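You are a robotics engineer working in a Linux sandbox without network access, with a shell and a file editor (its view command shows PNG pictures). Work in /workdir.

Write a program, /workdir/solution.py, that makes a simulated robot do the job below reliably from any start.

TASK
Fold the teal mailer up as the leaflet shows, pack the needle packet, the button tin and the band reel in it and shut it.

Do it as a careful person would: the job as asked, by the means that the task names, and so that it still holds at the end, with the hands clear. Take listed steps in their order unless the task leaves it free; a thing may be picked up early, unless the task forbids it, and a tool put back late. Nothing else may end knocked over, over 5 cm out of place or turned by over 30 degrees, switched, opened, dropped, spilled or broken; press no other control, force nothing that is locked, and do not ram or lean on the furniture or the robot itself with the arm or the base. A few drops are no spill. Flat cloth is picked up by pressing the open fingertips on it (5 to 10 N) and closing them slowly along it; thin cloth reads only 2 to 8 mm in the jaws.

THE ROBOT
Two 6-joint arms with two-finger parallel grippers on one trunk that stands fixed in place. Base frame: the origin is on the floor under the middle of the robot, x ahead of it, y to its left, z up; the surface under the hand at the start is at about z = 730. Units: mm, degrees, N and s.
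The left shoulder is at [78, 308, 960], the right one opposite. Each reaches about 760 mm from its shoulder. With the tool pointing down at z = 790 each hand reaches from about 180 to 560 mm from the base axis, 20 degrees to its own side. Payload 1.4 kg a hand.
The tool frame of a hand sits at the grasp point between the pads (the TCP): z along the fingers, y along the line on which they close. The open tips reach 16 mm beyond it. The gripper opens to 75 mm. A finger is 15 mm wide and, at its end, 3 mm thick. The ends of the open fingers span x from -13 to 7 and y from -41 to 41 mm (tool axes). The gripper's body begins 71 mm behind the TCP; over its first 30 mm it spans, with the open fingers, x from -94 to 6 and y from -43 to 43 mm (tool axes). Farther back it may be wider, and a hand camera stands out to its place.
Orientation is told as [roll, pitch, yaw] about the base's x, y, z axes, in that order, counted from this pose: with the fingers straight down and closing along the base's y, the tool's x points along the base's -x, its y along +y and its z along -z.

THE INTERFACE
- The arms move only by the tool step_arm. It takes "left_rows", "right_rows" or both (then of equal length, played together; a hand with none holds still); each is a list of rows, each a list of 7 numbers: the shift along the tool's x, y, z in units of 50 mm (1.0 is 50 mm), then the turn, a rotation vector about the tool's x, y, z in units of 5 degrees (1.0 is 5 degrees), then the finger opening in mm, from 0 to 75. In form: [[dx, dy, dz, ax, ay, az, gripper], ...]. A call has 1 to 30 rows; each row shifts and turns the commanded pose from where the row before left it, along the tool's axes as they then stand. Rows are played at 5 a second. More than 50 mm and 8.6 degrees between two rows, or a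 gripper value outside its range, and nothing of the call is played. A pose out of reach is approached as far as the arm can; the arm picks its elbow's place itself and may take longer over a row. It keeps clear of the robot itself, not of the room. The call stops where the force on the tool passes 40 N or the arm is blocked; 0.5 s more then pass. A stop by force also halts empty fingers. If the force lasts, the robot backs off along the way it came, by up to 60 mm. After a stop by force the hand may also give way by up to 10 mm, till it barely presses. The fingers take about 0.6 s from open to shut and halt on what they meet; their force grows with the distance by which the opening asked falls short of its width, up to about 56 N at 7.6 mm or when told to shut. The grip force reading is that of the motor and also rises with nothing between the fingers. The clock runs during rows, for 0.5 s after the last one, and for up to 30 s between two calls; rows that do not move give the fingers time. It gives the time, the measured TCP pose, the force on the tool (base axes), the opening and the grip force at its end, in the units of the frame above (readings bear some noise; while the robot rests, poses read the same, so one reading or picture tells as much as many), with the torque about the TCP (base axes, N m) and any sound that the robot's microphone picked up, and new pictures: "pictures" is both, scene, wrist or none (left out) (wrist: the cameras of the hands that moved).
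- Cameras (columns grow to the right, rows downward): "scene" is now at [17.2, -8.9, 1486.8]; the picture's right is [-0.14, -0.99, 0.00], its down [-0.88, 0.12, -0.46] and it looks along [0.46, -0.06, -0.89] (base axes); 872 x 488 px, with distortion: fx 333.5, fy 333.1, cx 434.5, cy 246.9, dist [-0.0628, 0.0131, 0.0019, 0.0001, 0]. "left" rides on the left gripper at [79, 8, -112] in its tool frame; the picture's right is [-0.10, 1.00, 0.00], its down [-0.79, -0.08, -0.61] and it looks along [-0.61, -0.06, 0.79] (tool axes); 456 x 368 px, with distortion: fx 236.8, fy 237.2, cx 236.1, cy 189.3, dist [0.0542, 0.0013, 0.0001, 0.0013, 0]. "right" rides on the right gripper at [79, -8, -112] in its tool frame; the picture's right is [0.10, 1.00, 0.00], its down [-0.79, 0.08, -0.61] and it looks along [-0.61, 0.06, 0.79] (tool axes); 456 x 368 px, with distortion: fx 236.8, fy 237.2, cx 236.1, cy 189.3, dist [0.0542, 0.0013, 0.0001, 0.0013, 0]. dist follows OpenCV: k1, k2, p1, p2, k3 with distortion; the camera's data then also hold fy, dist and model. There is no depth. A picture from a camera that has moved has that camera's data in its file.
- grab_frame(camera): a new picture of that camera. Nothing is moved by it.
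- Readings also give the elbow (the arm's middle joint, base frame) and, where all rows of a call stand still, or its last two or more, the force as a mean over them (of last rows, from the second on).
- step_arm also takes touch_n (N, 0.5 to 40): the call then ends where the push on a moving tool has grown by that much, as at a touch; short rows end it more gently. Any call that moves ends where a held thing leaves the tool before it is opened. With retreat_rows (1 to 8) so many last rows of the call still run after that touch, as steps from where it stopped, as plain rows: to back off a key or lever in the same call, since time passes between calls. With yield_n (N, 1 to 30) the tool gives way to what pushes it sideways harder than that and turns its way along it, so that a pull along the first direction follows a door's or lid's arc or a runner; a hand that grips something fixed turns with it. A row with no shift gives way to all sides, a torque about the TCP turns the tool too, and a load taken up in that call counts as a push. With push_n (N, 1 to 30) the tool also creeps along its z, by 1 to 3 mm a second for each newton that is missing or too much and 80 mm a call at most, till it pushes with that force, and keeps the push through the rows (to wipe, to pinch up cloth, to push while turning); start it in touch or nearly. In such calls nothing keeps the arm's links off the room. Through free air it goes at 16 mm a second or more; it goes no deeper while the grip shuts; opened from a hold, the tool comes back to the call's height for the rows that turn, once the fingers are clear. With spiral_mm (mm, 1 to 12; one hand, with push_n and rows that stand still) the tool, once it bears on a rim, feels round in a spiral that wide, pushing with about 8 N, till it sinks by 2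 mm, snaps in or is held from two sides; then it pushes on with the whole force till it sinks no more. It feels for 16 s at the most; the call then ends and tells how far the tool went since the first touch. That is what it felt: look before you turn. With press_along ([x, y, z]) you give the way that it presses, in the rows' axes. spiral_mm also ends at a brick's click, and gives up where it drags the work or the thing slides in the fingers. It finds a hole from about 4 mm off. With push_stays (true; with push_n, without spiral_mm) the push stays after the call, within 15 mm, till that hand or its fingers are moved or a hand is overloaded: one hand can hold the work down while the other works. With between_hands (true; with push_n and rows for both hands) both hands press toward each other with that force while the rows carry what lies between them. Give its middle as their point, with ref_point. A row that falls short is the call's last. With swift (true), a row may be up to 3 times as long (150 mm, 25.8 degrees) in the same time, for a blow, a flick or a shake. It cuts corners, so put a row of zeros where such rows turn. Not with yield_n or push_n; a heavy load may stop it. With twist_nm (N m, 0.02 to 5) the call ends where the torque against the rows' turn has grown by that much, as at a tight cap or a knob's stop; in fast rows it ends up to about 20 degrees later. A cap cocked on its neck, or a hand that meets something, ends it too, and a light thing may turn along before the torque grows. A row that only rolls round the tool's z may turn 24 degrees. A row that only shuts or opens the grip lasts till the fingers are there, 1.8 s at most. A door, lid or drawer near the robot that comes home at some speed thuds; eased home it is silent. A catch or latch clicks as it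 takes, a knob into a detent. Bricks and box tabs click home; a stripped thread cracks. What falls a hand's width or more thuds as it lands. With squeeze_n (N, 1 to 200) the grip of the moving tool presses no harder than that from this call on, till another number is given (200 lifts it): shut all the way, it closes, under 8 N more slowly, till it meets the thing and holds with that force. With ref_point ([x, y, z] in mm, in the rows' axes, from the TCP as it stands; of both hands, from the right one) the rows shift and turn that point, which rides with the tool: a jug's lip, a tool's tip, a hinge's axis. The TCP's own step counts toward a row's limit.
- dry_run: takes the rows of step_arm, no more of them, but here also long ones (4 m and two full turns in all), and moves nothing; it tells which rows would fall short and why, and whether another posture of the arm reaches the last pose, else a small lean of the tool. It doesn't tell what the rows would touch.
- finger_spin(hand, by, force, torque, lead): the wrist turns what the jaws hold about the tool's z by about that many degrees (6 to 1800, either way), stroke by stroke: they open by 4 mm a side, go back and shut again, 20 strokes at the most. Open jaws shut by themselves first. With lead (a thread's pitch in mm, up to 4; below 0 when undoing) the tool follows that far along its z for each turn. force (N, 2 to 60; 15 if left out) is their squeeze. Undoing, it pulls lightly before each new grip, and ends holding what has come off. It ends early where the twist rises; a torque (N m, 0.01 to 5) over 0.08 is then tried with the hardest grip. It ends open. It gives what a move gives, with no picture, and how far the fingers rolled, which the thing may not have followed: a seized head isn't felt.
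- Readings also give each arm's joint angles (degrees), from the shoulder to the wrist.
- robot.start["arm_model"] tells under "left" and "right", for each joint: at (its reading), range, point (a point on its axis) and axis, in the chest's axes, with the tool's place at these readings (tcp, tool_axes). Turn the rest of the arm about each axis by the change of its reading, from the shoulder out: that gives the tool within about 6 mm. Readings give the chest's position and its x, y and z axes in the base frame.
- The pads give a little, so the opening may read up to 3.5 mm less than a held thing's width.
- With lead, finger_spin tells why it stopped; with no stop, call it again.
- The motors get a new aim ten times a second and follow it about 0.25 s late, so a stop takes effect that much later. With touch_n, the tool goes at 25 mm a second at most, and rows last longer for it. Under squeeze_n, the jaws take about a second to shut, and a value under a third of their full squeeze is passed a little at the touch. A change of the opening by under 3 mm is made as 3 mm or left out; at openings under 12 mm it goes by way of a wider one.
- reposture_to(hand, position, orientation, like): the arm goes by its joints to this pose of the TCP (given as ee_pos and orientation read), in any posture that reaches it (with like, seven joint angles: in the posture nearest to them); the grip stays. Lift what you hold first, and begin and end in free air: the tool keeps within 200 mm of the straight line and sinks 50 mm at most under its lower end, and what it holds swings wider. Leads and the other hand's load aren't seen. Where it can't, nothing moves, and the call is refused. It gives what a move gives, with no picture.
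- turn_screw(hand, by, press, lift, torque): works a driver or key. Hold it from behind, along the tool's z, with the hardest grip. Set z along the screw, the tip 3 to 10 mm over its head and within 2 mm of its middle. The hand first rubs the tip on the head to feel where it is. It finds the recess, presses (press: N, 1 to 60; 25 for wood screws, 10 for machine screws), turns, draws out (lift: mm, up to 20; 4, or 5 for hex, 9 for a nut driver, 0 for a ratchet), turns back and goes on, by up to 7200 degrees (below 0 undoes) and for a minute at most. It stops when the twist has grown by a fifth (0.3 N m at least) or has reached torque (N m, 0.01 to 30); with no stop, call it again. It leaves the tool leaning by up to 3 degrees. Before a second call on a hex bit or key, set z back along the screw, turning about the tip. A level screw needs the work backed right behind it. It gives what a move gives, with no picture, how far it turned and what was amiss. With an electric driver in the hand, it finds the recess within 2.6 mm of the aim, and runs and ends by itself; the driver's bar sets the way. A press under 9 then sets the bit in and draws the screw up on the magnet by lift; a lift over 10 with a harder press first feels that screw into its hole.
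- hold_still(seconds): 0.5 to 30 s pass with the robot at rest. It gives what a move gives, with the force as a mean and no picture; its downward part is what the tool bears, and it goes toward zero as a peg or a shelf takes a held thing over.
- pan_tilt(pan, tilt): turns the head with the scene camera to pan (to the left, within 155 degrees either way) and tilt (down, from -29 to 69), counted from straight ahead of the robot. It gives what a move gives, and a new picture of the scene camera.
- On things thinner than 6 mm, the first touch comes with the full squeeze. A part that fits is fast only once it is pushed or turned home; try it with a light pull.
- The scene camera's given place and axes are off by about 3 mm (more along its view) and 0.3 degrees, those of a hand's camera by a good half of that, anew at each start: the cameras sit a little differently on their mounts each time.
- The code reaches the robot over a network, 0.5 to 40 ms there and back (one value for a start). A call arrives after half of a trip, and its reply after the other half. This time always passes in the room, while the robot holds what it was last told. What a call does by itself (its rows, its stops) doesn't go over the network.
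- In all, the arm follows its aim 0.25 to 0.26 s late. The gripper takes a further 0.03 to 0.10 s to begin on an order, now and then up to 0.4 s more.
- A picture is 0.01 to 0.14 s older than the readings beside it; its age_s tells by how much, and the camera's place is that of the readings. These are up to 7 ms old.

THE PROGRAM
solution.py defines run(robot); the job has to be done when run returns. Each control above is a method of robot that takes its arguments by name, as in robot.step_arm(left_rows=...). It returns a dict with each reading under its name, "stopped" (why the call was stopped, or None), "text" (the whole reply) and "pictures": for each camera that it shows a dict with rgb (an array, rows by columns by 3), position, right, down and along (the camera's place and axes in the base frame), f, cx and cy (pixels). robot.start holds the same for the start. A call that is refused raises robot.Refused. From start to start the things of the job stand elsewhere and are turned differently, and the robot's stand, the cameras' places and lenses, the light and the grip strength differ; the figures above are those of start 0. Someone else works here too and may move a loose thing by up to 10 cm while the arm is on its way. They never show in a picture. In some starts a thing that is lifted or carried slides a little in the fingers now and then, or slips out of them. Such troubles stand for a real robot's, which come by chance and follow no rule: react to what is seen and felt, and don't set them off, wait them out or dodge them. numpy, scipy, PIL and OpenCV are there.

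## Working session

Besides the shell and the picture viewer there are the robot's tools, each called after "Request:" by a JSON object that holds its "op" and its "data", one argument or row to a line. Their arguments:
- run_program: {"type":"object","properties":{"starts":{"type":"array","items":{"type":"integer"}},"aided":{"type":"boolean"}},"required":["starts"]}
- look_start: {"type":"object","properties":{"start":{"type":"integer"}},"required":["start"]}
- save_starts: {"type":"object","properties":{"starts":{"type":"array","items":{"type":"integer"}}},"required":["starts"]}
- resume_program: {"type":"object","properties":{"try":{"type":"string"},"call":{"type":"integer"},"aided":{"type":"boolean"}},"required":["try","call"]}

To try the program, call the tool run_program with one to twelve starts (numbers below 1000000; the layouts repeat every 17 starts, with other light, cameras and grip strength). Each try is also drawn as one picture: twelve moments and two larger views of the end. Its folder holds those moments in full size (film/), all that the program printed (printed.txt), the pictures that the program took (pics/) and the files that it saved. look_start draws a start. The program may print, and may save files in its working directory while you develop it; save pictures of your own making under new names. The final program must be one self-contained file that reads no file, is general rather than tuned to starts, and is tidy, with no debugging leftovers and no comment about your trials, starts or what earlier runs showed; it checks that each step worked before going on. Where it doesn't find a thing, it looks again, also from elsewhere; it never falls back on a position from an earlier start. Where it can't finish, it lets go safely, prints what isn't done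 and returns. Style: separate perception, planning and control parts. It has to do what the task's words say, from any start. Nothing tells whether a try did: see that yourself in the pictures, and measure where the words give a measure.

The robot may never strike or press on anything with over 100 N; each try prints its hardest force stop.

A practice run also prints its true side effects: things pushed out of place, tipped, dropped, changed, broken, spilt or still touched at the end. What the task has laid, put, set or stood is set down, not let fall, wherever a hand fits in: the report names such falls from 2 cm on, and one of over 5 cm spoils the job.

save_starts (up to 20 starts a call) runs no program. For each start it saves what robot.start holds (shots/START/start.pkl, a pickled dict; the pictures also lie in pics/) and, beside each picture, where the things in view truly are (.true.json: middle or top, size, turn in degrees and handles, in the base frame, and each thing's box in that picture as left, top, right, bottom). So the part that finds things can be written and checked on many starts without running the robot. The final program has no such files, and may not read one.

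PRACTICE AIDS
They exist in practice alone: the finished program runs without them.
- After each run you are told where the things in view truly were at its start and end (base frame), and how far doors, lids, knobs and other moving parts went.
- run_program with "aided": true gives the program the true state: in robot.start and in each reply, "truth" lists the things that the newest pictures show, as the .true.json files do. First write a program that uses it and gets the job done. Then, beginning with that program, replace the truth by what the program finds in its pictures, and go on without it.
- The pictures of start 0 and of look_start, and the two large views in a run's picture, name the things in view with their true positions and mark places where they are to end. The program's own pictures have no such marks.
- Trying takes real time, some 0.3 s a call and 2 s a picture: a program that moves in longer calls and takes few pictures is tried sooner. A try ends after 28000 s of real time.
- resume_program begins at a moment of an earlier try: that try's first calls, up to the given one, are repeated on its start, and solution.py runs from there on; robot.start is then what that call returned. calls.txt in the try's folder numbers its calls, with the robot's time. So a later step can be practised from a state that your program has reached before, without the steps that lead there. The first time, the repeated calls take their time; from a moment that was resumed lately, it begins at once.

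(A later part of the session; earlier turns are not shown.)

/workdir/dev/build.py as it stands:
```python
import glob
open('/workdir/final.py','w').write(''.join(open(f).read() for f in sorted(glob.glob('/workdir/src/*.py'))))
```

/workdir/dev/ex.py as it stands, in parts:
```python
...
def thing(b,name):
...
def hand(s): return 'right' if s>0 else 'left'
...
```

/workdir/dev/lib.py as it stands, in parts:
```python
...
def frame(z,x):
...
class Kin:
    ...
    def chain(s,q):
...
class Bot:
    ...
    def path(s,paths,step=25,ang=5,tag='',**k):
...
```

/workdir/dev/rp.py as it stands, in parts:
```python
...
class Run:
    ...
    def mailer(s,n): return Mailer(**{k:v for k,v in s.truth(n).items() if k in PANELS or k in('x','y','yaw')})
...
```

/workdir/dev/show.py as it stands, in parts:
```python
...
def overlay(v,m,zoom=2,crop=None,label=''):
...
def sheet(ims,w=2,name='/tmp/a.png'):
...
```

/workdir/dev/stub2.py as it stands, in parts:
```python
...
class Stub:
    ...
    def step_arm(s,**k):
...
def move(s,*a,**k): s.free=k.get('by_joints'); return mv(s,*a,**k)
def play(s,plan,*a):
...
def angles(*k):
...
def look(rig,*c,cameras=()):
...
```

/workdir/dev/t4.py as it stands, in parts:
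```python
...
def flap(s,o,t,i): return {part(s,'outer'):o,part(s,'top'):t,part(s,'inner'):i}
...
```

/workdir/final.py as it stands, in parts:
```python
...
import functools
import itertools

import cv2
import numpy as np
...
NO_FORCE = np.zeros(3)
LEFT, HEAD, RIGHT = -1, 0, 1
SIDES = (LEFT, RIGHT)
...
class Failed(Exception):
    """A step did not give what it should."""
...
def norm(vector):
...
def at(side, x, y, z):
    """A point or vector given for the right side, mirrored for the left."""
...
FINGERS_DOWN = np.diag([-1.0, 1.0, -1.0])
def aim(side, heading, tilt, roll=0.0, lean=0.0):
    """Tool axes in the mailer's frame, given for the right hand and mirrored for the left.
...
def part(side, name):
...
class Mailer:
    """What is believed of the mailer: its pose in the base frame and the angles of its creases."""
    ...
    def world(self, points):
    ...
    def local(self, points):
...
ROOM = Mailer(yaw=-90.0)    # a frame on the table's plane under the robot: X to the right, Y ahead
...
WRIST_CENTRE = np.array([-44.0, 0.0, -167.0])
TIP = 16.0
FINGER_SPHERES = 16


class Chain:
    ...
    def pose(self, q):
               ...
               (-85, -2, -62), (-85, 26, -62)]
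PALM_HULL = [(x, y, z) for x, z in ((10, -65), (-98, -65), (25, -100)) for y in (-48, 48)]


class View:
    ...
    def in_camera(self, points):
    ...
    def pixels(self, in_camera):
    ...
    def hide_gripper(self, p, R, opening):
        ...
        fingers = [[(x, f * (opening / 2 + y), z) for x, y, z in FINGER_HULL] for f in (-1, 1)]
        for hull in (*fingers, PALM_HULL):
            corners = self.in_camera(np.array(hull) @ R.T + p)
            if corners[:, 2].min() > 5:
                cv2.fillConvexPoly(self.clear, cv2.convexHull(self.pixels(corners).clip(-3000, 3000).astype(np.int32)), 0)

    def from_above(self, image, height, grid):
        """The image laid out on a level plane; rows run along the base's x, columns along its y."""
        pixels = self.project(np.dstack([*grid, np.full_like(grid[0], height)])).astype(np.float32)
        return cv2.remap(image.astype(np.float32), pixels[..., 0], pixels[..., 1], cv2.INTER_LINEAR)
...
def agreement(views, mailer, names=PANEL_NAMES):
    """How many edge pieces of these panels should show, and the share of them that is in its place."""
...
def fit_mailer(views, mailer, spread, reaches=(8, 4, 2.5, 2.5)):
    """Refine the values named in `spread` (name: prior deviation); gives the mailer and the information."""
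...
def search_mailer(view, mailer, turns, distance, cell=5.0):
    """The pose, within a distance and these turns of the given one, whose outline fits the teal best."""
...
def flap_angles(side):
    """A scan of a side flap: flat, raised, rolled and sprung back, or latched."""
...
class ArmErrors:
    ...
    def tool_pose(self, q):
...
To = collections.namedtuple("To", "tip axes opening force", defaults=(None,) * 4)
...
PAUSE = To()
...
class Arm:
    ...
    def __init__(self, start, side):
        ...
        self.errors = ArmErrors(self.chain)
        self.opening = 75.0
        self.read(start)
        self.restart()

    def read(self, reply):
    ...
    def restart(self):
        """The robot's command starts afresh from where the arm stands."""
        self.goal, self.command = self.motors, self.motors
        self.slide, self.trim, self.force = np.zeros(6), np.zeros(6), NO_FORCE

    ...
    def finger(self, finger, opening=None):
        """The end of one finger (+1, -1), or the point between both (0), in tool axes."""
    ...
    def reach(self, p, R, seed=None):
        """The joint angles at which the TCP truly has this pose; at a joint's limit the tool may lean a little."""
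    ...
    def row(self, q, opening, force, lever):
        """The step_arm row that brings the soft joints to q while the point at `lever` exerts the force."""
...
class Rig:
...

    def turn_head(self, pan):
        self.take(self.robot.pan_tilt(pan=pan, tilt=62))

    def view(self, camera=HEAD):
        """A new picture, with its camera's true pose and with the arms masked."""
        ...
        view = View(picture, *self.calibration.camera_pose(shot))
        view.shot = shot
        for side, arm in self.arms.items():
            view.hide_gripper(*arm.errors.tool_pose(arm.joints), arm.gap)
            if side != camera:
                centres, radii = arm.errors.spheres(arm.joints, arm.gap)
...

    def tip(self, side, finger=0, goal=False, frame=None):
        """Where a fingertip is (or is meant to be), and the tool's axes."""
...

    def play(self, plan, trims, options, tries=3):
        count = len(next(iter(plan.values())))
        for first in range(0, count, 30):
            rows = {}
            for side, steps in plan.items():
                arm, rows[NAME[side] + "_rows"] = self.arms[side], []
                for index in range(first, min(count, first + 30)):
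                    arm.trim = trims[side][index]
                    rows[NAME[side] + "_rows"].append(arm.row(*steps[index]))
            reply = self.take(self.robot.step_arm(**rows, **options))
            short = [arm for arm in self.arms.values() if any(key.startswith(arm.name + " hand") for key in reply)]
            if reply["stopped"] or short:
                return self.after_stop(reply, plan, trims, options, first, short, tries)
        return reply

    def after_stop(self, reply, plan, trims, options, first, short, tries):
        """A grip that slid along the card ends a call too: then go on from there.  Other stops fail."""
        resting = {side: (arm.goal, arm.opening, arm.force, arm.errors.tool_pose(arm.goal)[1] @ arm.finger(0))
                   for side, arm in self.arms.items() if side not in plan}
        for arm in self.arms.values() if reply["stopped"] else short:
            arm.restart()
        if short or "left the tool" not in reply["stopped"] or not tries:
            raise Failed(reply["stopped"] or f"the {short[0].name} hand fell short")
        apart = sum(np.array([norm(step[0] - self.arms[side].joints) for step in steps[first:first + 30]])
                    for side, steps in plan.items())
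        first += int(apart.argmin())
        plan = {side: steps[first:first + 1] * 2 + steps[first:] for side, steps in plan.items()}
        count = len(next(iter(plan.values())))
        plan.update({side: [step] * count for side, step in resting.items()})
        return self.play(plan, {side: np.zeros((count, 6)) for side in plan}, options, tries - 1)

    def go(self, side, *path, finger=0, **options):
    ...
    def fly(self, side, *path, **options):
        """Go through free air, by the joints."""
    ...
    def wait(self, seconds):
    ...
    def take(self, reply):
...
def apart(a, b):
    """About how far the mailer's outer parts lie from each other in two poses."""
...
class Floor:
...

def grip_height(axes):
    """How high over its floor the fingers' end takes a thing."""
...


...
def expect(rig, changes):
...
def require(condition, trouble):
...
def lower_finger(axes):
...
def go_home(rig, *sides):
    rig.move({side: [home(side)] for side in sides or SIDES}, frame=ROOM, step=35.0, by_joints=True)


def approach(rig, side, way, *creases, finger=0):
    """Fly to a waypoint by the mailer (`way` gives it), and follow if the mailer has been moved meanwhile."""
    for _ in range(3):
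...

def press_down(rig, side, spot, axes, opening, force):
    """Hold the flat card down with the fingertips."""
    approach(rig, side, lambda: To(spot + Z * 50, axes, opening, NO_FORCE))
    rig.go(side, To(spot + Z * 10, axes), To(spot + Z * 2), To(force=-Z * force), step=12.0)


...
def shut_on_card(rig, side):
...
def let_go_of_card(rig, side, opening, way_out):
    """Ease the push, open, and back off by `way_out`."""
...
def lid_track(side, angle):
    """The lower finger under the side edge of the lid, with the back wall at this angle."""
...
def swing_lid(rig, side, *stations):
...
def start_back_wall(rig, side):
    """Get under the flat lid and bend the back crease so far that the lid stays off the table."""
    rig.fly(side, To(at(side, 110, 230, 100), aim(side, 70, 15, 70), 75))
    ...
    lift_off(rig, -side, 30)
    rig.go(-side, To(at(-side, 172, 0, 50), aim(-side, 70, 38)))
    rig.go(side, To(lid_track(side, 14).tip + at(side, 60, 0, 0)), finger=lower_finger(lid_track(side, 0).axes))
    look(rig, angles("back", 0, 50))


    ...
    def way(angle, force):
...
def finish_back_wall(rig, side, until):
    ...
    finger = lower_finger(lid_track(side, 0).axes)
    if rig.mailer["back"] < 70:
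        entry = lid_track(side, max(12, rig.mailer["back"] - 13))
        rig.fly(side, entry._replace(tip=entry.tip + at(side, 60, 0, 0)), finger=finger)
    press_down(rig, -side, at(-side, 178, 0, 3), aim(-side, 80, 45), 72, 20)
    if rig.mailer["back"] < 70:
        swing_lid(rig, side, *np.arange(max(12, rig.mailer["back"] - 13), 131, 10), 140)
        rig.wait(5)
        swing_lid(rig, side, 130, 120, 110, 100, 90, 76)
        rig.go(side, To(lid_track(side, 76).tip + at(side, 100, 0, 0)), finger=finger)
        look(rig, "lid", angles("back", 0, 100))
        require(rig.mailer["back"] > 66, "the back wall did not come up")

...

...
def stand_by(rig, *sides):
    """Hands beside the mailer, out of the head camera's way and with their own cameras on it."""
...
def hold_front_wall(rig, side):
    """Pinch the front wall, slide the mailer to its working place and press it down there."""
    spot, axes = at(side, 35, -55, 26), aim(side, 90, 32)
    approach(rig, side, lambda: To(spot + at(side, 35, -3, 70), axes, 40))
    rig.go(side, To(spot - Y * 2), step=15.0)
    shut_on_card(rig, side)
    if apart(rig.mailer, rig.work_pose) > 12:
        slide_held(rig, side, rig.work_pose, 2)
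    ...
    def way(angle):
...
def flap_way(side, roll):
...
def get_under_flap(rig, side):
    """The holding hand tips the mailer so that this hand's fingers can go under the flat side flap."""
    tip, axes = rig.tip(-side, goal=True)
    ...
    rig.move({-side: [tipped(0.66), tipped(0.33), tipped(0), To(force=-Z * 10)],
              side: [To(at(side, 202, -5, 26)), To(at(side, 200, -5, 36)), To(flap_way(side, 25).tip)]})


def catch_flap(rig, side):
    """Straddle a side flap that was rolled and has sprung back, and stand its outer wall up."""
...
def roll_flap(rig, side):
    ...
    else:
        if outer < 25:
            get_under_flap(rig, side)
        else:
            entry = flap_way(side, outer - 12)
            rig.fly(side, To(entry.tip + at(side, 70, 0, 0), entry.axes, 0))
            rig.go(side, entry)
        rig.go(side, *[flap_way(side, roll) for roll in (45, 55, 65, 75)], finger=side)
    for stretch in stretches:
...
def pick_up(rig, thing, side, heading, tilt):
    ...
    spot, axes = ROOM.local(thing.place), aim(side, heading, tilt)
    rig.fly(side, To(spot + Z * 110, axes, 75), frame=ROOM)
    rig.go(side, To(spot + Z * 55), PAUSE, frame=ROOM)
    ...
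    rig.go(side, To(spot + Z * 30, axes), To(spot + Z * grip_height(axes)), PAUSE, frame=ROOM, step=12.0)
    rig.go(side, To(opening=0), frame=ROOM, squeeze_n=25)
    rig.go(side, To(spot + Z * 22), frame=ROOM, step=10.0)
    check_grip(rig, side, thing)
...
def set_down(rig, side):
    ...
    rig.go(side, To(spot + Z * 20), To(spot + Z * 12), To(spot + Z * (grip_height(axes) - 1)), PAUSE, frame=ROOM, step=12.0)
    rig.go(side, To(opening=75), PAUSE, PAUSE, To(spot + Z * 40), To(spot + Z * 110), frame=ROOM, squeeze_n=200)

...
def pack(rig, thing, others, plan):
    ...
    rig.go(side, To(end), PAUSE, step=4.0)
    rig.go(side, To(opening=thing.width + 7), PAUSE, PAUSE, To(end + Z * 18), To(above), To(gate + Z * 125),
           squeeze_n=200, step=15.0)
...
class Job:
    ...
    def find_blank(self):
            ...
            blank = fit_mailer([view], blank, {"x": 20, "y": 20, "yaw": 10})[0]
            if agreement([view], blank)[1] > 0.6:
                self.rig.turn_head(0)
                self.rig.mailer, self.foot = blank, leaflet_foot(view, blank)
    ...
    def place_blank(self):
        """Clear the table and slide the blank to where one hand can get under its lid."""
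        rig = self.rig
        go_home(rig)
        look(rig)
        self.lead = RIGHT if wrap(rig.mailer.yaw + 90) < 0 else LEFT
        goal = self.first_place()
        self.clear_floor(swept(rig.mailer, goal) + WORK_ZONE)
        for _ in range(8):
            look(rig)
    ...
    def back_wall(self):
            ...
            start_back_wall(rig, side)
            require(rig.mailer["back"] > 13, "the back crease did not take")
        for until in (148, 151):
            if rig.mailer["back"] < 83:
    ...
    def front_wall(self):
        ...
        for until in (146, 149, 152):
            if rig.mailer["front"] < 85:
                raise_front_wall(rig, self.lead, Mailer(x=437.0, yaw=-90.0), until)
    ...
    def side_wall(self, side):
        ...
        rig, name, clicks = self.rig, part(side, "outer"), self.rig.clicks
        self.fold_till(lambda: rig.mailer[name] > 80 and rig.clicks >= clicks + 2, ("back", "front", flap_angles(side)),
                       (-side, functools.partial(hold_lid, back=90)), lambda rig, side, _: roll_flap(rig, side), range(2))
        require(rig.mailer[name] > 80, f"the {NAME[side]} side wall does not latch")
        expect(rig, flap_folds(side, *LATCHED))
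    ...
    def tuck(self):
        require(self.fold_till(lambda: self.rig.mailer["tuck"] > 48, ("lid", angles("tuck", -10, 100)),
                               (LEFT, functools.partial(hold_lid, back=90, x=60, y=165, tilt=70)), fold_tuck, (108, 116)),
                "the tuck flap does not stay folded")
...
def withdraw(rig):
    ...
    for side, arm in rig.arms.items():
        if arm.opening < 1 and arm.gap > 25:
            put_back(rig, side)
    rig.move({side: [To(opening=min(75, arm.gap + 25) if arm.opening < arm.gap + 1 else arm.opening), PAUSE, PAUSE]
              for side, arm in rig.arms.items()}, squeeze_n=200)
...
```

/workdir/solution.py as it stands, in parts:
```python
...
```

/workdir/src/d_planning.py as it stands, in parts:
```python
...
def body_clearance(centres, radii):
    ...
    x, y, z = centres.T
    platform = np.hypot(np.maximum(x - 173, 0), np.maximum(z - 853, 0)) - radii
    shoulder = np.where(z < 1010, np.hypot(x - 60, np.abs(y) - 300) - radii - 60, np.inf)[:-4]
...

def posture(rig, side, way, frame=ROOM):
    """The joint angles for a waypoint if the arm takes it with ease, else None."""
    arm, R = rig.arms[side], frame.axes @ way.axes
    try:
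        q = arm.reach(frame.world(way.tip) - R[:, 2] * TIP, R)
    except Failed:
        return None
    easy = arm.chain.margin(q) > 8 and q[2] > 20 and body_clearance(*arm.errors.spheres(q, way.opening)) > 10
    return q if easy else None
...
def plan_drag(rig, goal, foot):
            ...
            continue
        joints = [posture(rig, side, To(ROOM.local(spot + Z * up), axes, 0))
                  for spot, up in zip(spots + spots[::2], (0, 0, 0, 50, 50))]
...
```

View /tmp/a.png

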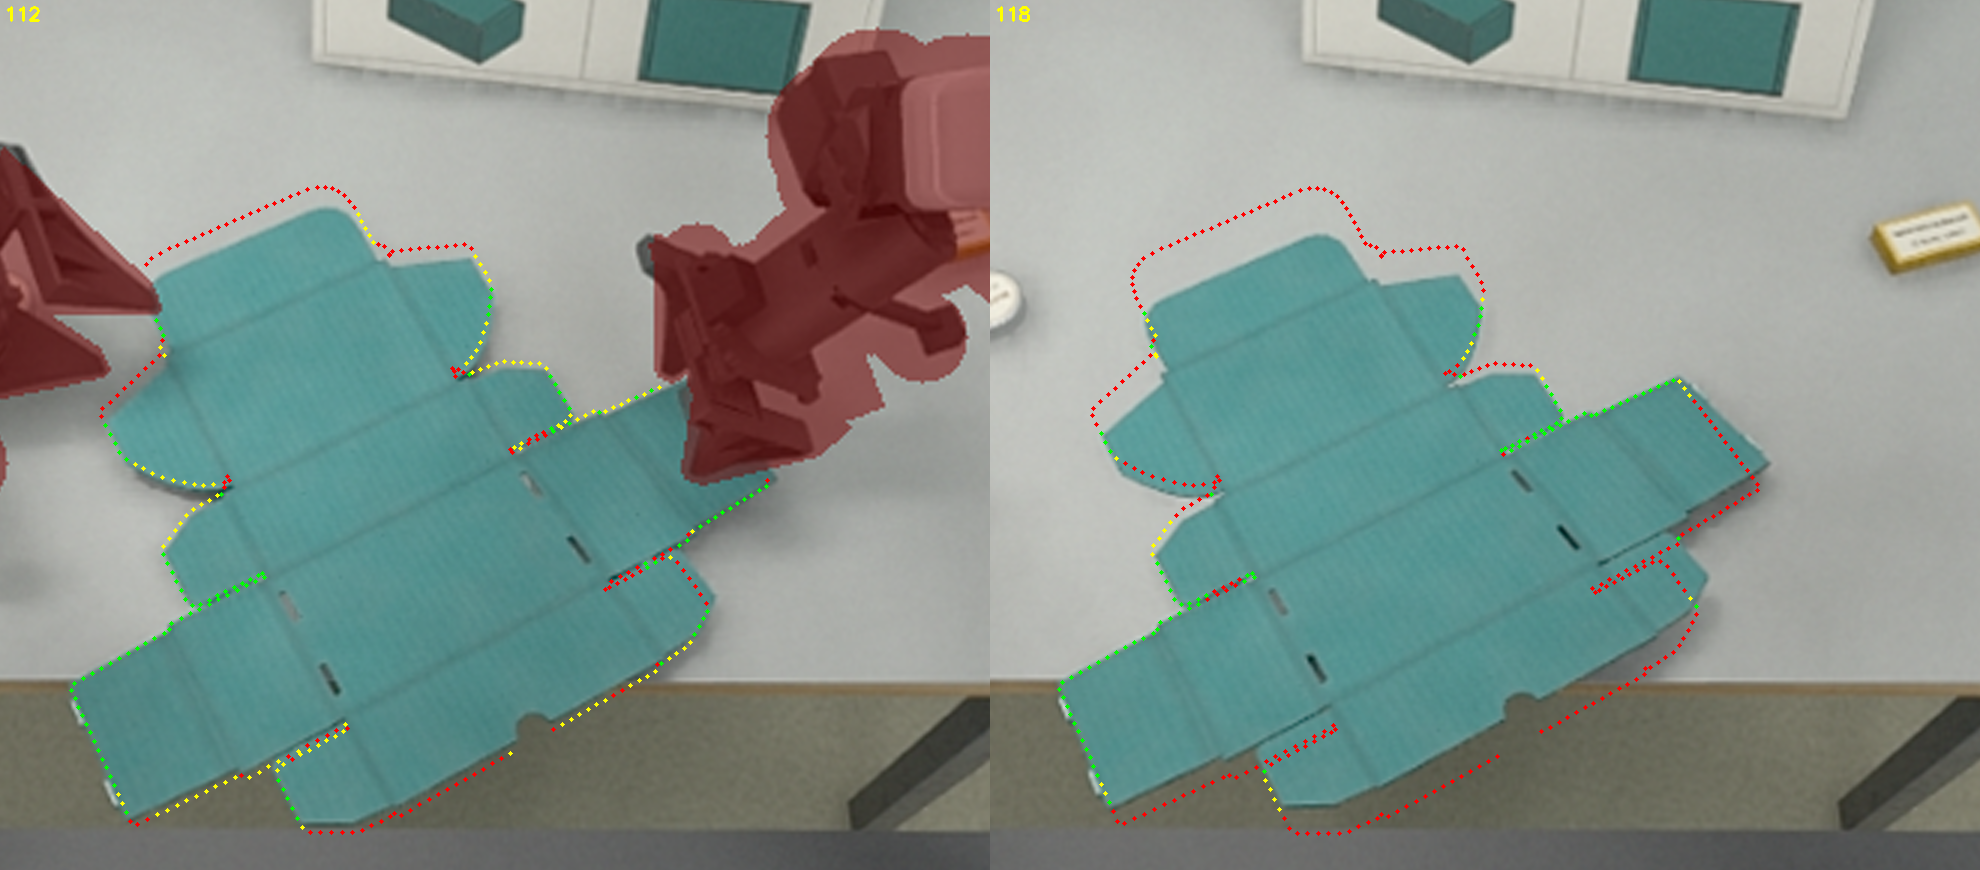

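```bash
cd /workdir && python3 - <<'E'
import re
def sub(f,a,b,n=1):
    s=open(f).read(); assert s.count(a)==n,(f,a,s.count(a)); open(f,'w').write(s.replace(a,b))
A,B,C,D,E_,F,G=[f'src/{n}.py' for n in 'a_geometry b_perception c_control d_planning e_skills f_things g_job'.split()]
sub(A,"import itertools\n","import itertools\nimport re\n")
sub(A,"TIP = 16.0\n","TIP = 16.0\nPLATFORM_EDGE, PLATFORM_TOP = 173.0, 853.0\n")
# masks
sub(B,'''        for hull in (*fingers, PALM_HULL):
            corners = self.in_camera(np.array(hull) @ R.T + p)
            if corners[:, 2].min() > 5:
                cv2.fillConvexPoly(self.clear, cv2.convexHull(self.pixels(corners).clip(-3000, 3000).astype(np.int32)), 0)
''','''        for hull in (*fingers, PALM_HULL):
            self.hide_hull(np.array(hull) @ R.T + p)

    def hide_hull(self, corners):
        corners = self.in_camera(corners)
        if corners[:, 2].min() > 5:
            cv2.fillConvexPoly(self.clear, cv2.convexHull(self.pixels(corners).clip(-3000, 3000).astype(np.int32)), 0)
''')
sub(B,"for y in (-48, 48)]\n","for y in (-48, 48)]\nPLATFORM_HULL = [(x, y, PLATFORM_TOP) for x in (0, PLATFORM_EDGE + 4) for y in (-350, 350)]\n")
sub(C,'''        view.shot = shot
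''','''        view.shot = shot
        if camera == HEAD:
            view.hide_hull(PLATFORM_HULL)
''')
sub(D,"np.hypot(np.maximum(x - 173, 0), np.maximum(z - 853, 0))","np.hypot(np.maximum(x - PLATFORM_EDGE, 0), np.maximum(z - PLATFORM_TOP, 0))")
sub(G,'''            if agreement([view], blank)[1] > 0.6:
''','''            if agreement([view], fit_mailer([view], blank, {"x": 8, "y": 8, "z": 15, "yaw": 2})[0])[1] > 0.55:
''')
# command sync
sub(C,'''        self.opening = 75.0
        self.read(start)''','''        self.opening, self.loaded = 75.0, False
        self.read(start)''')
sub(C,'''        """The robot's command starts afresh from where the arm stands."""
        self.goal, self.command = self.motors, self.motors
''','''        """The robot's command starts afresh from about where the arm stands."""
        self.goal, self.command, self.adrift = self.motors, self.motors, True
''')
sub(C,'''    def turn_head(self, pan):''','''    def anchor(self, *sides):
        """In free air, tell an arm its pose outright if a call that ended early has left its command in doubt."""
        for arm in (self.arms[side] for side in sides if self.arms[side].adrift):
            p, R = arm.chain.pose(arm.command)
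            R = R @ FINGERS_DOWN
            turns = np.degrees([np.arctan2(R[2, 1], R[2, 2]), -np.arcsin(R[2, 0]), np.arctan2(R[1, 0], R[0, 0])])
            self.take(self.robot.reposture_to(hand=arm.name, position=p.tolist(), orientation=turns.tolist(),
                                              like=np.insert(arm.command, 2, 0).tolist()))
            arm.adrift = False

    def turn_head(self, pan):''')
s=open(C).read()
a=s.index("    def play(self, plan, trims"); b=s.index("        apart = sum(")
s=s[:a]+'''    def play(self, plan, trims, options, tries=3):
        count = len(next(iter(plan.values())))
        for first in range(0, count, 30):
            rows, told = collections.defaultdict(list), collections.defaultdict(list)
            for (side, steps), index in itertools.product(plan.items(), range(first, min(count, first + 30))):
                arm = self.arms[side]
                arm.trim = trims[side][index]
                rows[arm.name + "_rows"].append(arm.row(*steps[index]))
                told[arm].append((arm.goal, arm.command, arm.force))
            reply = self.take(self.robot.step_arm(**rows, **options))
            if reply["stopped"]:
                return self.after_stop(reply["stopped"], plan, options, first, tries)
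            short = re.search(r"(left|right) hand[^\\n]*?row (\\d+)", "\\n".join(
                f"{key} {value}" for key, value in reply.items() if key.startswith(("left hand", "right hand"))))
            if short:
                for arm, states in told.items():
                    arm.goal, arm.command, arm.force, arm.adrift = *states[int(short[2]) - 1], True
                raise Failed(f"the {short[1]} hand fell short")

    def after_stop(self, reason, plan, options, first, tries):
        """A grip that slid along the card ends a call too: then go on from there.  Other stops fail."""
        resting = {side: (arm.goal, arm.opening, arm.force, arm.errors.tool_pose(arm.goal)[1] @ arm.finger(0))
                   for side, arm in self.arms.items() if side not in plan}
        for arm in self.arms.values():
            arm.restart()
        if "left the tool" not in reason or not tries or any(arm.loaded for arm in self.arms.values()):
            raise Failed(reason)
'''+s[b:]
open(C,'w').write(s)
sub(E_,'''    rig.move({side: [home(side)] for side in sides or SIDES}, frame=ROOM, step=35.0, by_joints=True)
''','''    rig.move({side: [home(side)] for side in sides or SIDES}, frame=ROOM, step=35.0, by_joints=True)
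    rig.anchor(*sides or SIDES)
''')
sub(E_,'''             step=35.0, by_joints=True)


def inspect''','''             step=35.0, by_joints=True)
    rig.anchor(*sides or SIDES)


def inspect''')
# loads
sub(F,'''    rig.go(side, To(opening=0), frame=ROOM, squeeze_n=25)
''','''    rig.arms[side].loaded = True
    rig.go(side, To(opening=0), frame=ROOM, squeeze_n=25)
''')
sub(F,'''    rig.go(side, To(opening=75), PAUSE, PAUSE, To(spot + Z * 40)''','''    rig.arms[side].loaded = False
    rig.go(side, To(opening=75), PAUSE, PAUSE, To(spot + Z * 40)''')
sub(F,'''    rig.go(side, To(opening=thing.width + 7), PAUSE''','''    rig.arms[side].loaded = False
    rig.go(side, To(opening=thing.width + 7), PAUSE''')
sub(G,'''        if arm.opening < 1 and arm.gap > 25:
            put_back(rig, side)
''','''        arm.loaded = arm.loaded and arm.gap > 8
        if arm.loaded:
            put_back(rig, side)
''')
sub(G,"back=90, x=60, y=165, tilt=70","back=90, x=69, y=165, tilt=70")
sub(G,'''if rig.mailer["front"] < 85:''','''if rig.mailer["front"] < 84:''')
# drag clearance
sub(D,"def posture(rig, side, way, frame=ROOM):","def posture(rig, side, way, clearance=10):")
sub(D,'''    arm, R = rig.arms[side], frame.axes @ way.axes
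    try:
        q = arm.reach(frame.world(way.tip)''','''    arm, R = rig.arms[side], ROOM.axes @ way.axes
    try:
        q = arm.reach(ROOM.world(way.tip)''')
sub(D,"way.opening)) > 10","way.opening)) > clearance")
sub(D,"To(ROOM.local(spot + Z * up), axes, 0))","To(ROOM.local(spot + Z * up), axes, 0), 32)")
# back wall
sub(E_,'''    rig.go(-side, To(at(-side, 172, 0, 50), aim(-side, 70, 38)))
    rig.go(side, To(lid_track(side, 14).tip + at(side, 60, 0, 0)), finger=lower_finger(lid_track(side, 0).axes))
    look(rig, angles("back", 0, 50))
''','''    rig.go(-side, To(at(-side, 172, 0, 50), aim(-side, 70, 38)))
    expect(rig, {"back": 16})
''')
sub(E_,'''    if rig.mailer["back"] < 70:
        entry = lid_track(side, max(12, rig.mailer["back"] - 13))
        rig.fly(side, entry._replace(tip=entry.tip + at(side, 60, 0, 0)), finger=finger)
    press_down(rig, -side, at(-side, 178, 0, 3), aim(-side, 80, 45), 72, 20)
    if rig.mailer["back"] < 70:
        swing_lid(rig, side, *np.arange(max(12, rig.mailer["back"] - 13), 131, 10), 140)
''','''    press_down(rig, -side, at(-side, 178, 0, 3), aim(-side, 80, 45), 72, 20)
    if rig.mailer["back"] < 70:
        start = max(12, rig.mailer["back"] - 13)
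        entry = lid_track(side, start)
        if norm(rig.tip(side, finger)[0] - entry.tip) > 25:
            rig.fly(side, entry._replace(tip=entry.tip + at(side, 60, 0, 0)), finger=finger)
        swing_lid(rig, side, *np.arange(start, 131, 10), 140)
''')
sub(G,'''            require(rig.mailer["back"] > 13, "the back crease did not take")
''','')
sub(E_,'''    """Get under the flat lid and bend the back crease so far that the lid stays off the table."""''','''    """Get under the flat lid and bend the back crease a little; the finger stays under the lid."""''')
sub(E_,'''def press_down(rig, side, spot, axes, opening, force):
    """Hold the flat card down with the fingertips."""
    approach(rig, side, lambda: To(spot + Z * 50, axes, opening, NO_FORCE))''','''def press_down(rig, side, spot, axes, opening, force):
    """Hold the flat card down with the fingertips."""
    approach(rig, side, lambda: To(spot + Z * 50, axes, opening, NO_FORCE), "back")''')
# flap
sub(E_,'''              side: [To(at(side, 202, -5, 26)), To(at(side, 200, -5, 36)), To(flap_way(side, 25).tip)]})
''','''              side: [To(at(side, 202, -5, 26)), To(at(side, 200, -5, 36)), To(flap_way(side, 25).tip)]})
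    look(rig, "back", angles(part(side, "outer"), 0, 42))
    return rig.mailer[part(side, "outer")] > 12
''')
sub(E_,'''so that this hand's fingers can go under the flat side flap."""''','''so that this hand can go under the flat side flap; tells whether it has."""''')
sub(E_,'''        if outer < 25:
            get_under_flap(rig, side)
        else:
            entry = flap_way(side, outer - 12)
            rig.fly(side, To(entry.tip + at(side, 70, 0, 0), entry.axes, 0))
            rig.go(side, entry)
''','''        if outer > 25:
            entry = flap_way(side, outer - 12)
            rig.fly(side, To(entry.tip + at(side, 70, 0, 0), entry.axes, 0))
            rig.go(side, entry)
        elif not get_under_flap(rig, side):
            return rig.go(side, To(at(side, 255, -5, 60)))
''')
sub(G,'''        self.fold_till(lambda: rig.mailer[name] > 80 and rig.clicks >= clicks + 2, ("back", "front", flap_angles(side)),
                       (-side, functools.partial(hold_lid, back=90)), lambda rig, side, _: roll_flap(rig, side), range(2))
''','''        creases = ("back", angles("front", 62, 94), flap_angles(side))
        inspect(rig, *creases)
        if rig.mailer["front"] < 83:
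            way_out = hold_front_wall(rig, -side)
            rig.wait(20)
            let_go_of_card(rig, -side, 36, way_out)
        self.fold_till(lambda: rig.mailer[name] > 80 and rig.clicks >= clicks + 2, creases,
                       (-side, functools.partial(hold_lid, back=90)), lambda rig, side, _: roll_flap(rig, side), range(3))
''')
E
grep -n "posture(" src/*.py | grep -v "^src/d_planning.py.*def " | cut -c1-150; cat dev/mk.sh dev/stub2.py
```

```text
src/d_planning.py:50:    rest = posture(rig, side, home(side))
src/d_planning.py:56:        q = posture(rig, side, way) if along[2] < -0.5 and 45 < way.tip[2] < 210 else None
src/d_planning.py:94:        joints = [posture(rig, side, To(ROOM.local(spot + Z * up), axes, 0), 32)
src/d_planning.py:156:    joints = [posture(rig, side, To(ROOM.local(place) + Z * up, axes, 75)) for up in (5, 75)]
#!/bin/bash
# mk.sh first last [prev] [tries] [watched functions]
cd /workdir; python3 dev/build.py
cat > solution.py <<F
import sys; sys.path.insert(0,'/workdir/dev')
from harness import *
WATCH.update('$5'.split())
run=runner($1,$2,prev=${3:-None},tries=${4:-None})
F
python3 -c "import solution" && echo built
"""dry run of the whole job on ideal arms, with clearance warnings:  stub2.py first last start..."""
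import sys,os,pickle,json,glob,traceback; sys.path.insert(0,'/workdir/dev'); sys.path.insert(0,'/workdir')
import final as F
from final import *
from scipy.spatial.transform import Rotation as Rot
np.set_printoptions(precision=0,suppress=True,linewidth=200)
class Stub:
    class Refused(Exception): pass
    def __init__(s,start):
        s.start=start; s.r=dict(start); s.n=0; s.t=0; s.arms={h:Arm(start,h) for h in SIDES}; s.rig=None
    def step_arm(s,**k):
        r=dict(s.r); s.n+=1
        for h,a in s.arms.items():
            rows=k.get(a.name+'_rows',[])
            for w in rows:
                if norm(w[:3])>1 or norm(w[3:6])*5>8.6 or not 0<=w[6]<=75: raise s.Refused(f'call {s.n} {w}')
                r[a.name+'_opening']=max(w[6],2.5)
            q=s.rig.arms[h].goal+BACKLASH*s.rig.arms[h].slide; q=q+FLEX*(s.rig.arms[h].command-q); p,R=a.chain.pose(q)
            r[a.name+'_ee_pos']=list(p); r[a.name+'_orientation']=list(Rot.from_matrix(R@FINGERS_DOWN).as_euler('xyz',degrees=True)); r[a.name+'_joint angles']=np.insert(q,2,0)
        r['heard']='click, click'; s.t+=.5+.2*max(len(k.get(h+'_rows',[])) for h in('left','right')); r['time']=s.t; s.r=r; return r
    def grab_frame(s,**k): s.n+=1; return s.r
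    hold_still=pan_tilt=grab_frame
def panel_gap(m,C,r):
    out={}; L=m.local(C)
    for (n,(R,t)),o in zip(panel_frames(m.folds).items(),OUTLINES):
        P=(L-t)@R; a=o[:,:2]; b=np.roll(a,-1,0); e=b-a; d=P[:,None,:2]-a; u=((d*e).sum(2)/(e*e).sum(1)).clip(0,1); dist=np.linalg.norm(d-u[...,None]*e,axis=2).min(1)
        c=e[:,0]*d[...,1]-e[:,1]*d[...,0]; dist[(c>0).all(1)|(c<0).all(1)]=0; out[n]=(np.hypot(dist,P[:,2])-r-1.5)
    return out
SEEN={}; W=[None]; LOW=[]; ALL=int(os.environ.get('ALL',0))
def where(): return ' '.join(f'{f.name}:{f.lineno}' for f in [f for f in traceback.extract_stack() if f.filename.endswith('final.py') and f.name not in('play','move','go','fly','<listcomp>','attempt')][-2:])
mv=Rig.move; pl=Rig.play
def move(s,*a,**k): s.free=k.get('by_joints'); return mv(s,*a,**k)
def play(s,plan,*a):
    N=len(next(iter(plan.values()))); worst={}; job=W[0]
    def note(k,v,lim,i):
        if v<min(lim,worst.get(k,(999,))[0]): worst[k]=(round(v),f'{i}/{N}')
    for i in range(N) if W[1] else []:
        S={h:a_.errors.spheres(*(plan[h][i][:2] if h in plan else (a_.goal,a_.opening))) for h,a_ in s.arms.items()}
        note('arms',(np.linalg.norm(S[1][0][:,None]-S[-1][0],axis=2)-S[1][1][:,None]-S[-1][1]).min(),12,i)
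        for h in plan:
            C,r=S[h]; n=NAME[h][0]+':'; note(n+'body',body_clearance(C,r),3,i); note(n+'leaflet',leaflet_clearance(C,r,job.foot),-5,i); note(n+'joint',s.arms[h].chain.margin(plan[h][i][0]),5,i)
            note(n+'table',(C[4:,2]-r[4:]).min()-730,1,i)
            if not any(x in where() for x in('pick_up','park','pack','drag','carry','set_down')):
                low=C[:,2]-r<752
                if W[2]>1: LOW.append(np.c_[C[low,:2],r[low]])
                for t in job.things: note(n+t.kind,min(np.linalg.norm(C[low,:2]-t.place[:2],axis=1)-r[low],default=99)-t.radius,5,i)
            if s.free or ALL:
                k0=0 if s.free else 6
                for p,v in panel_gap(s.mailer,C[k0:],r[k0:]).items(): note(n+p,v.min(),8 if s.free else 3,i)
    if worst:
        e=SEEN.setdefault(where(),{})
        for k,v in worst.items():
            if v[0]<e.get(k,(999,))[0]: e[k]=(*v,W[3])
    return pl(s,plan,*a)
Rig.move=move; Rig.play=play; Rig.view=lambda s,c=0:None
OUT={('back',0,25):16,('back',0,50):27,('back',0,100):80,('front',0,20):5,('front',0,70):46}
class CH(list): key=None
_an=F.angles
def angles(*k):
    c=CH(_an(*k)); c.key=k; return c
F.angles=angles
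def look(rig,*c,cameras=()):
    who=traceback.extract_stack()[-2].name; ch={}
    for x in c:
        if getattr(x,'key',None) in OUT: ch[x.key[0]]=OUT[x.key]
    if who=='finish_back_wall' and not ch: ch={'back':86,'left back ear':-15,'right back ear':-15}
    if who=='raise_front_wall' and len(c)>1 and len(c[1][0])>1: ch={'front':89,'left front ear':-25,'right front ear':-25,'back':79}
    rig.mailer=rig.mailer.but(ch)
    return 0
_pack=F.pack
def pack(rig,thing,others,plan):
    _pack(rig,thing,others,plan); j=W[0]; j.all=[t for t in j.all if t is not thing]+[Thing(thing.kind,rig.mailer.world([plan[3]*45,0,0]),0)]
F.pack=pack
_park=F.park
def park(rig,thing,*a):
    new=_park(rig,thing,*a); j=W[0]
    if new: j.all=[new if t is thing else t for t in j.all]
    return new
F.park=park
F.look=look; F.check_grip=lambda *a:None
def seek(rig,kind,near,*a,**k): return min([t for t in W[0].things if t.kind==kind],key=lambda t:norm(t.place-near))
F.seek=seek; Job.find_things=lambda s:setattr(s,'things',[t for t in s.all if not any(norm(s.rig.mailer.world(o.place)-t.place)<20 for o in s.packed)])
def calibrate(s,count):
    for side in SIDES:
        for way in survey_poses(s.rig,side,s.foot,count,len(s.blanks)): s.rig.fly(side,*way,PAUSE,frame=ROOM)
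        go_home(s.rig,side)
    s.blanks.append(0)
Job.calibrate=calibrate; Job.find_blank=lambda s:None
if os.path.exists('/workdir/dev/stub_more.py'): exec(open('/workdir/dev/stub_more.py').read())
FOOT=[695,707,703,659,631,719,700,700,599,635,750,747,650,763,695,755,719]
if __name__=='__main__':
    first,last=int(sys.argv[1]),int(sys.argv[2])
    for st in map(int,sys.argv[3:]):
        s=Stub(pickle.load(open(f'/workdir/shots/{st}/start.pkl','rb'))); job=Job(Rig(s)); s.rig=job.rig
        T=json.load(open(glob.glob(f'/workdir/shots/{st}/**/*scene.true.json',recursive=True)[0])); T=T if isinstance(T,list) else T['things']; T={t['name']:t for t in T}
        m=T['teal mailer']; job.rig.mailer=Mailer(x=m['centre'][0],y=m['centre'][1],yaw=m['yaw']); job.foot=FOOT[st]; job.rig.work_pose=Mailer(x=float(np.clip(job.foot-225,378,412)),yaw=-90.)
        job.things=[Thing('packet' if n[0]=='n' else 'disc',np.r_[T[n]['centre'][:2],730],T[n]['yaw']) for n in('needle packet','band reel','button tin') if n in T]
        job.all=list(job.things)
        for i,(name,stage) in enumerate(job.stages()[:last+1]):
            W[:]=[job,i>=first,i,st]
            try: stage()
            except Failed as e: print(st,name,'FAILED',e,where(),' '.join(f'{f.name}:{f.lineno}' for f in traceback.extract_tb(e.__traceback__)[1:-3])); break
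        print(st,s.n,round(s.t),end='; ')
    print()
    for k,v in SEEN.items(): print(k,' '.join(f'{a}={b[0]}@{b[1]}s{b[2]}' for a,b in v.items()))
    if LOW: pickle.dump(np.vstack(LOW),open('/tmp/low.pkl','wb'))
```

```bash
cd /workdir && cat > dev/ed.py <<'E'
def sub(f,a,b,n=1):
    s=open(f).read(); assert s.count(a)==n,(f,a,s.count(a)); open(f,'w').write(s.replace(a,b))
A,B,BT,BC,C,D,E_,F,G=[f'/workdir/src/{n}.py' for n in 'a_geometry b_perception b_things b_zcal c_control d_planning e_skills f_things g_job'.split()]
E
python3 - <<'E'
import sys; sys.path.insert(0,'dev')
from ed import *
sub(G,'''        creases = ("back", angles("front", 62, 94), flap_angles(side))
        inspect(rig, *creases)
        if rig.mailer["front"] < 83:
            way_out = hold_front_wall(rig, -side)
            rig.wait(20)
            let_go_of_card(rig, -side, 36, way_out)
        self.fold_till(lambda: rig.mailer[name] > 80 and rig.clicks >= clicks + 2, creases,
''','''        self.fold_till(lambda: rig.mailer[name] > 80 and rig.clicks >= clicks + 2,
                       ("back", angles("front", 62, 94), flap_angles(side)),
''')
sub(G,'''        rig = self.rig
        if apart(rig.mailer, rig.work_pose) > 30:
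            side, front = RIGHT if rig.mailer["y"] < 0 else LEFT, rig.mailer["front"]
            let_go_of_card(rig, side, 36, hold_front_wall(rig, side))
            expect(rig, {"front": front})
            stand_by(rig)
''','''        """Slide the box back if it has strayed, and set its front wall upright if that leans out."""
        rig, leaning = self.rig, self.rig.mailer["front"] < 83
        if leaning or apart(rig.mailer, rig.work_pose) > 30:
            side = RIGHT if rig.mailer["y"] < 0 else LEFT
            way_out = hold_front_wall(rig, side)
            if leaning:
                rig.wait(20)
            let_go_of_card(rig, side, 36, way_out)
            stand_by(rig)
''')
sub(E_,'''    approach(rig, side, lambda: To(spot + at(side, 35, -3, 70), axes, 40))
    rig.go(side, To(spot - Y * 2), step=15.0)
    shut_on_card(rig, side)
''','''    lean = -Y * 40 * np.cos(np.radians(rig.mailer["front"]))
    approach(rig, side, lambda: To(spot + lean + at(side, 35, -1, 70), axes, 40))
    rig.go(side, To(spot + lean), step=15.0)
    shut_on_card(rig, side)
''')
sub('dev/stub2.py',"    hold_still=pan_tilt=grab_frame","    hold_still=pan_tilt=reposture_to=grab_frame")
sub('dev/stub2.py',"('front',0,70):46}","('front',0,70):46,('left outer',0,42):25,('right outer',0,42):25}")
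E
cat dev/stub_more.py 2>/dev/null | head -30; python3 dev/build.py; time python3 dev/stub2.py 0 14 0 1 2 3 4 5 6 7 8 9 10 11 12 13 14 15 16 | cut -c1-260
```

```text
0 406 850; 1 430 889; 2 405 853; 3 402 834; 4 394 826; 5 414 856; 6 407 837; 7 408 847; 8 419 860; 9 409 860; 10 424 873; 11 pack the needle packet, the button tin and the band reel FAILED the right hand cannot reach [ 607. -354.  835.]  pack:2140 pack:72 pack
11 269 598; 12 413 848; 13 410 871; 14 415 868; 15 417 862; 16 418 869; 
survey:1974 go_home:1283 r:joint=5@0/6s0
take_by_tuck:1445 approach:1290 r:right wing=4@9/22s0 l:left wing=4@10/22s1
hold_lid:1559 approach:1290 r:joint=5@14/15s0
pack:1920 carry:1874 r:right wing=7@14/19s0 l:left wing=8@16/19s13
fold_till:2096 fold_tuck:1715 r:joint=2@0/2s8
<lambda>:2105 fold_ear:1585 l:joint=5@5/6s8 r:joint=5@5/6s8
real	3m49.202s
user	3m48.834s
sys	0m0.407s
```

```bash
cd /workdir && python3 - <<'E'
import sys; sys.path.insert(0,'dev')
from ed import *
sub(D,"for up in (5, 75)]","for up in (5, HOVER)]")
sub(D,'''def grip_height(axes):''','''HOVER = 100.0    # from this height the hand comes down on a thing


def grip_height(axes):''')
sub(F,"rig.fly(side, To(spot + Z * 110, axes, 75), frame=ROOM)","rig.fly(side, To(spot + Z * HOVER, axes, 75), frame=ROOM)")
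sub(F,"To(spot + Z * 40), To(spot + Z * 110), frame=ROOM","To(spot + Z * 40), To(spot + Z * HOVER), frame=ROOM")
E
python3 dev/build.py; python3 dev/stub2.py 10 10 11 | cut -c1-260; python3 - <<'E'
import sys; sys.path.insert(0,'dev')
from rp import *
r=Run('076_start76')
ims=[]
for n in (3,5,7):
    v=r.view(n)
    b=search_mailer(v,Mailer(x=400.0),range(-180,180,6),300)
    b=fit_mailer([v],b,{"x":20,"y":20,"yaw":10})[0]; c=fit_mailer([v], b, {"x": 8, "y": 8, "z": 15, "yaw": 2})[0]; print(agreement([v],b),agreement([v],c),c['z'])
    ims.append(overlay(v,c,1,None,n))
sheet(ims[:2],2)
E
```

```text
11 307 679; 
pack:1923 carry:1877 l:left wing=6@13/18s11
(308, np.float64(0.577922077922078)) (306, np.float64(0.934640522875817)) 742.9920262994805
(307, np.float64(0.5602605863192183)) (305, np.float64(0.9311475409836065)) 741.7919981929111
(307, np.float64(0.5700325732899023)) (306, np.float64(0.9640522875816994)) 743.4047410796018
```

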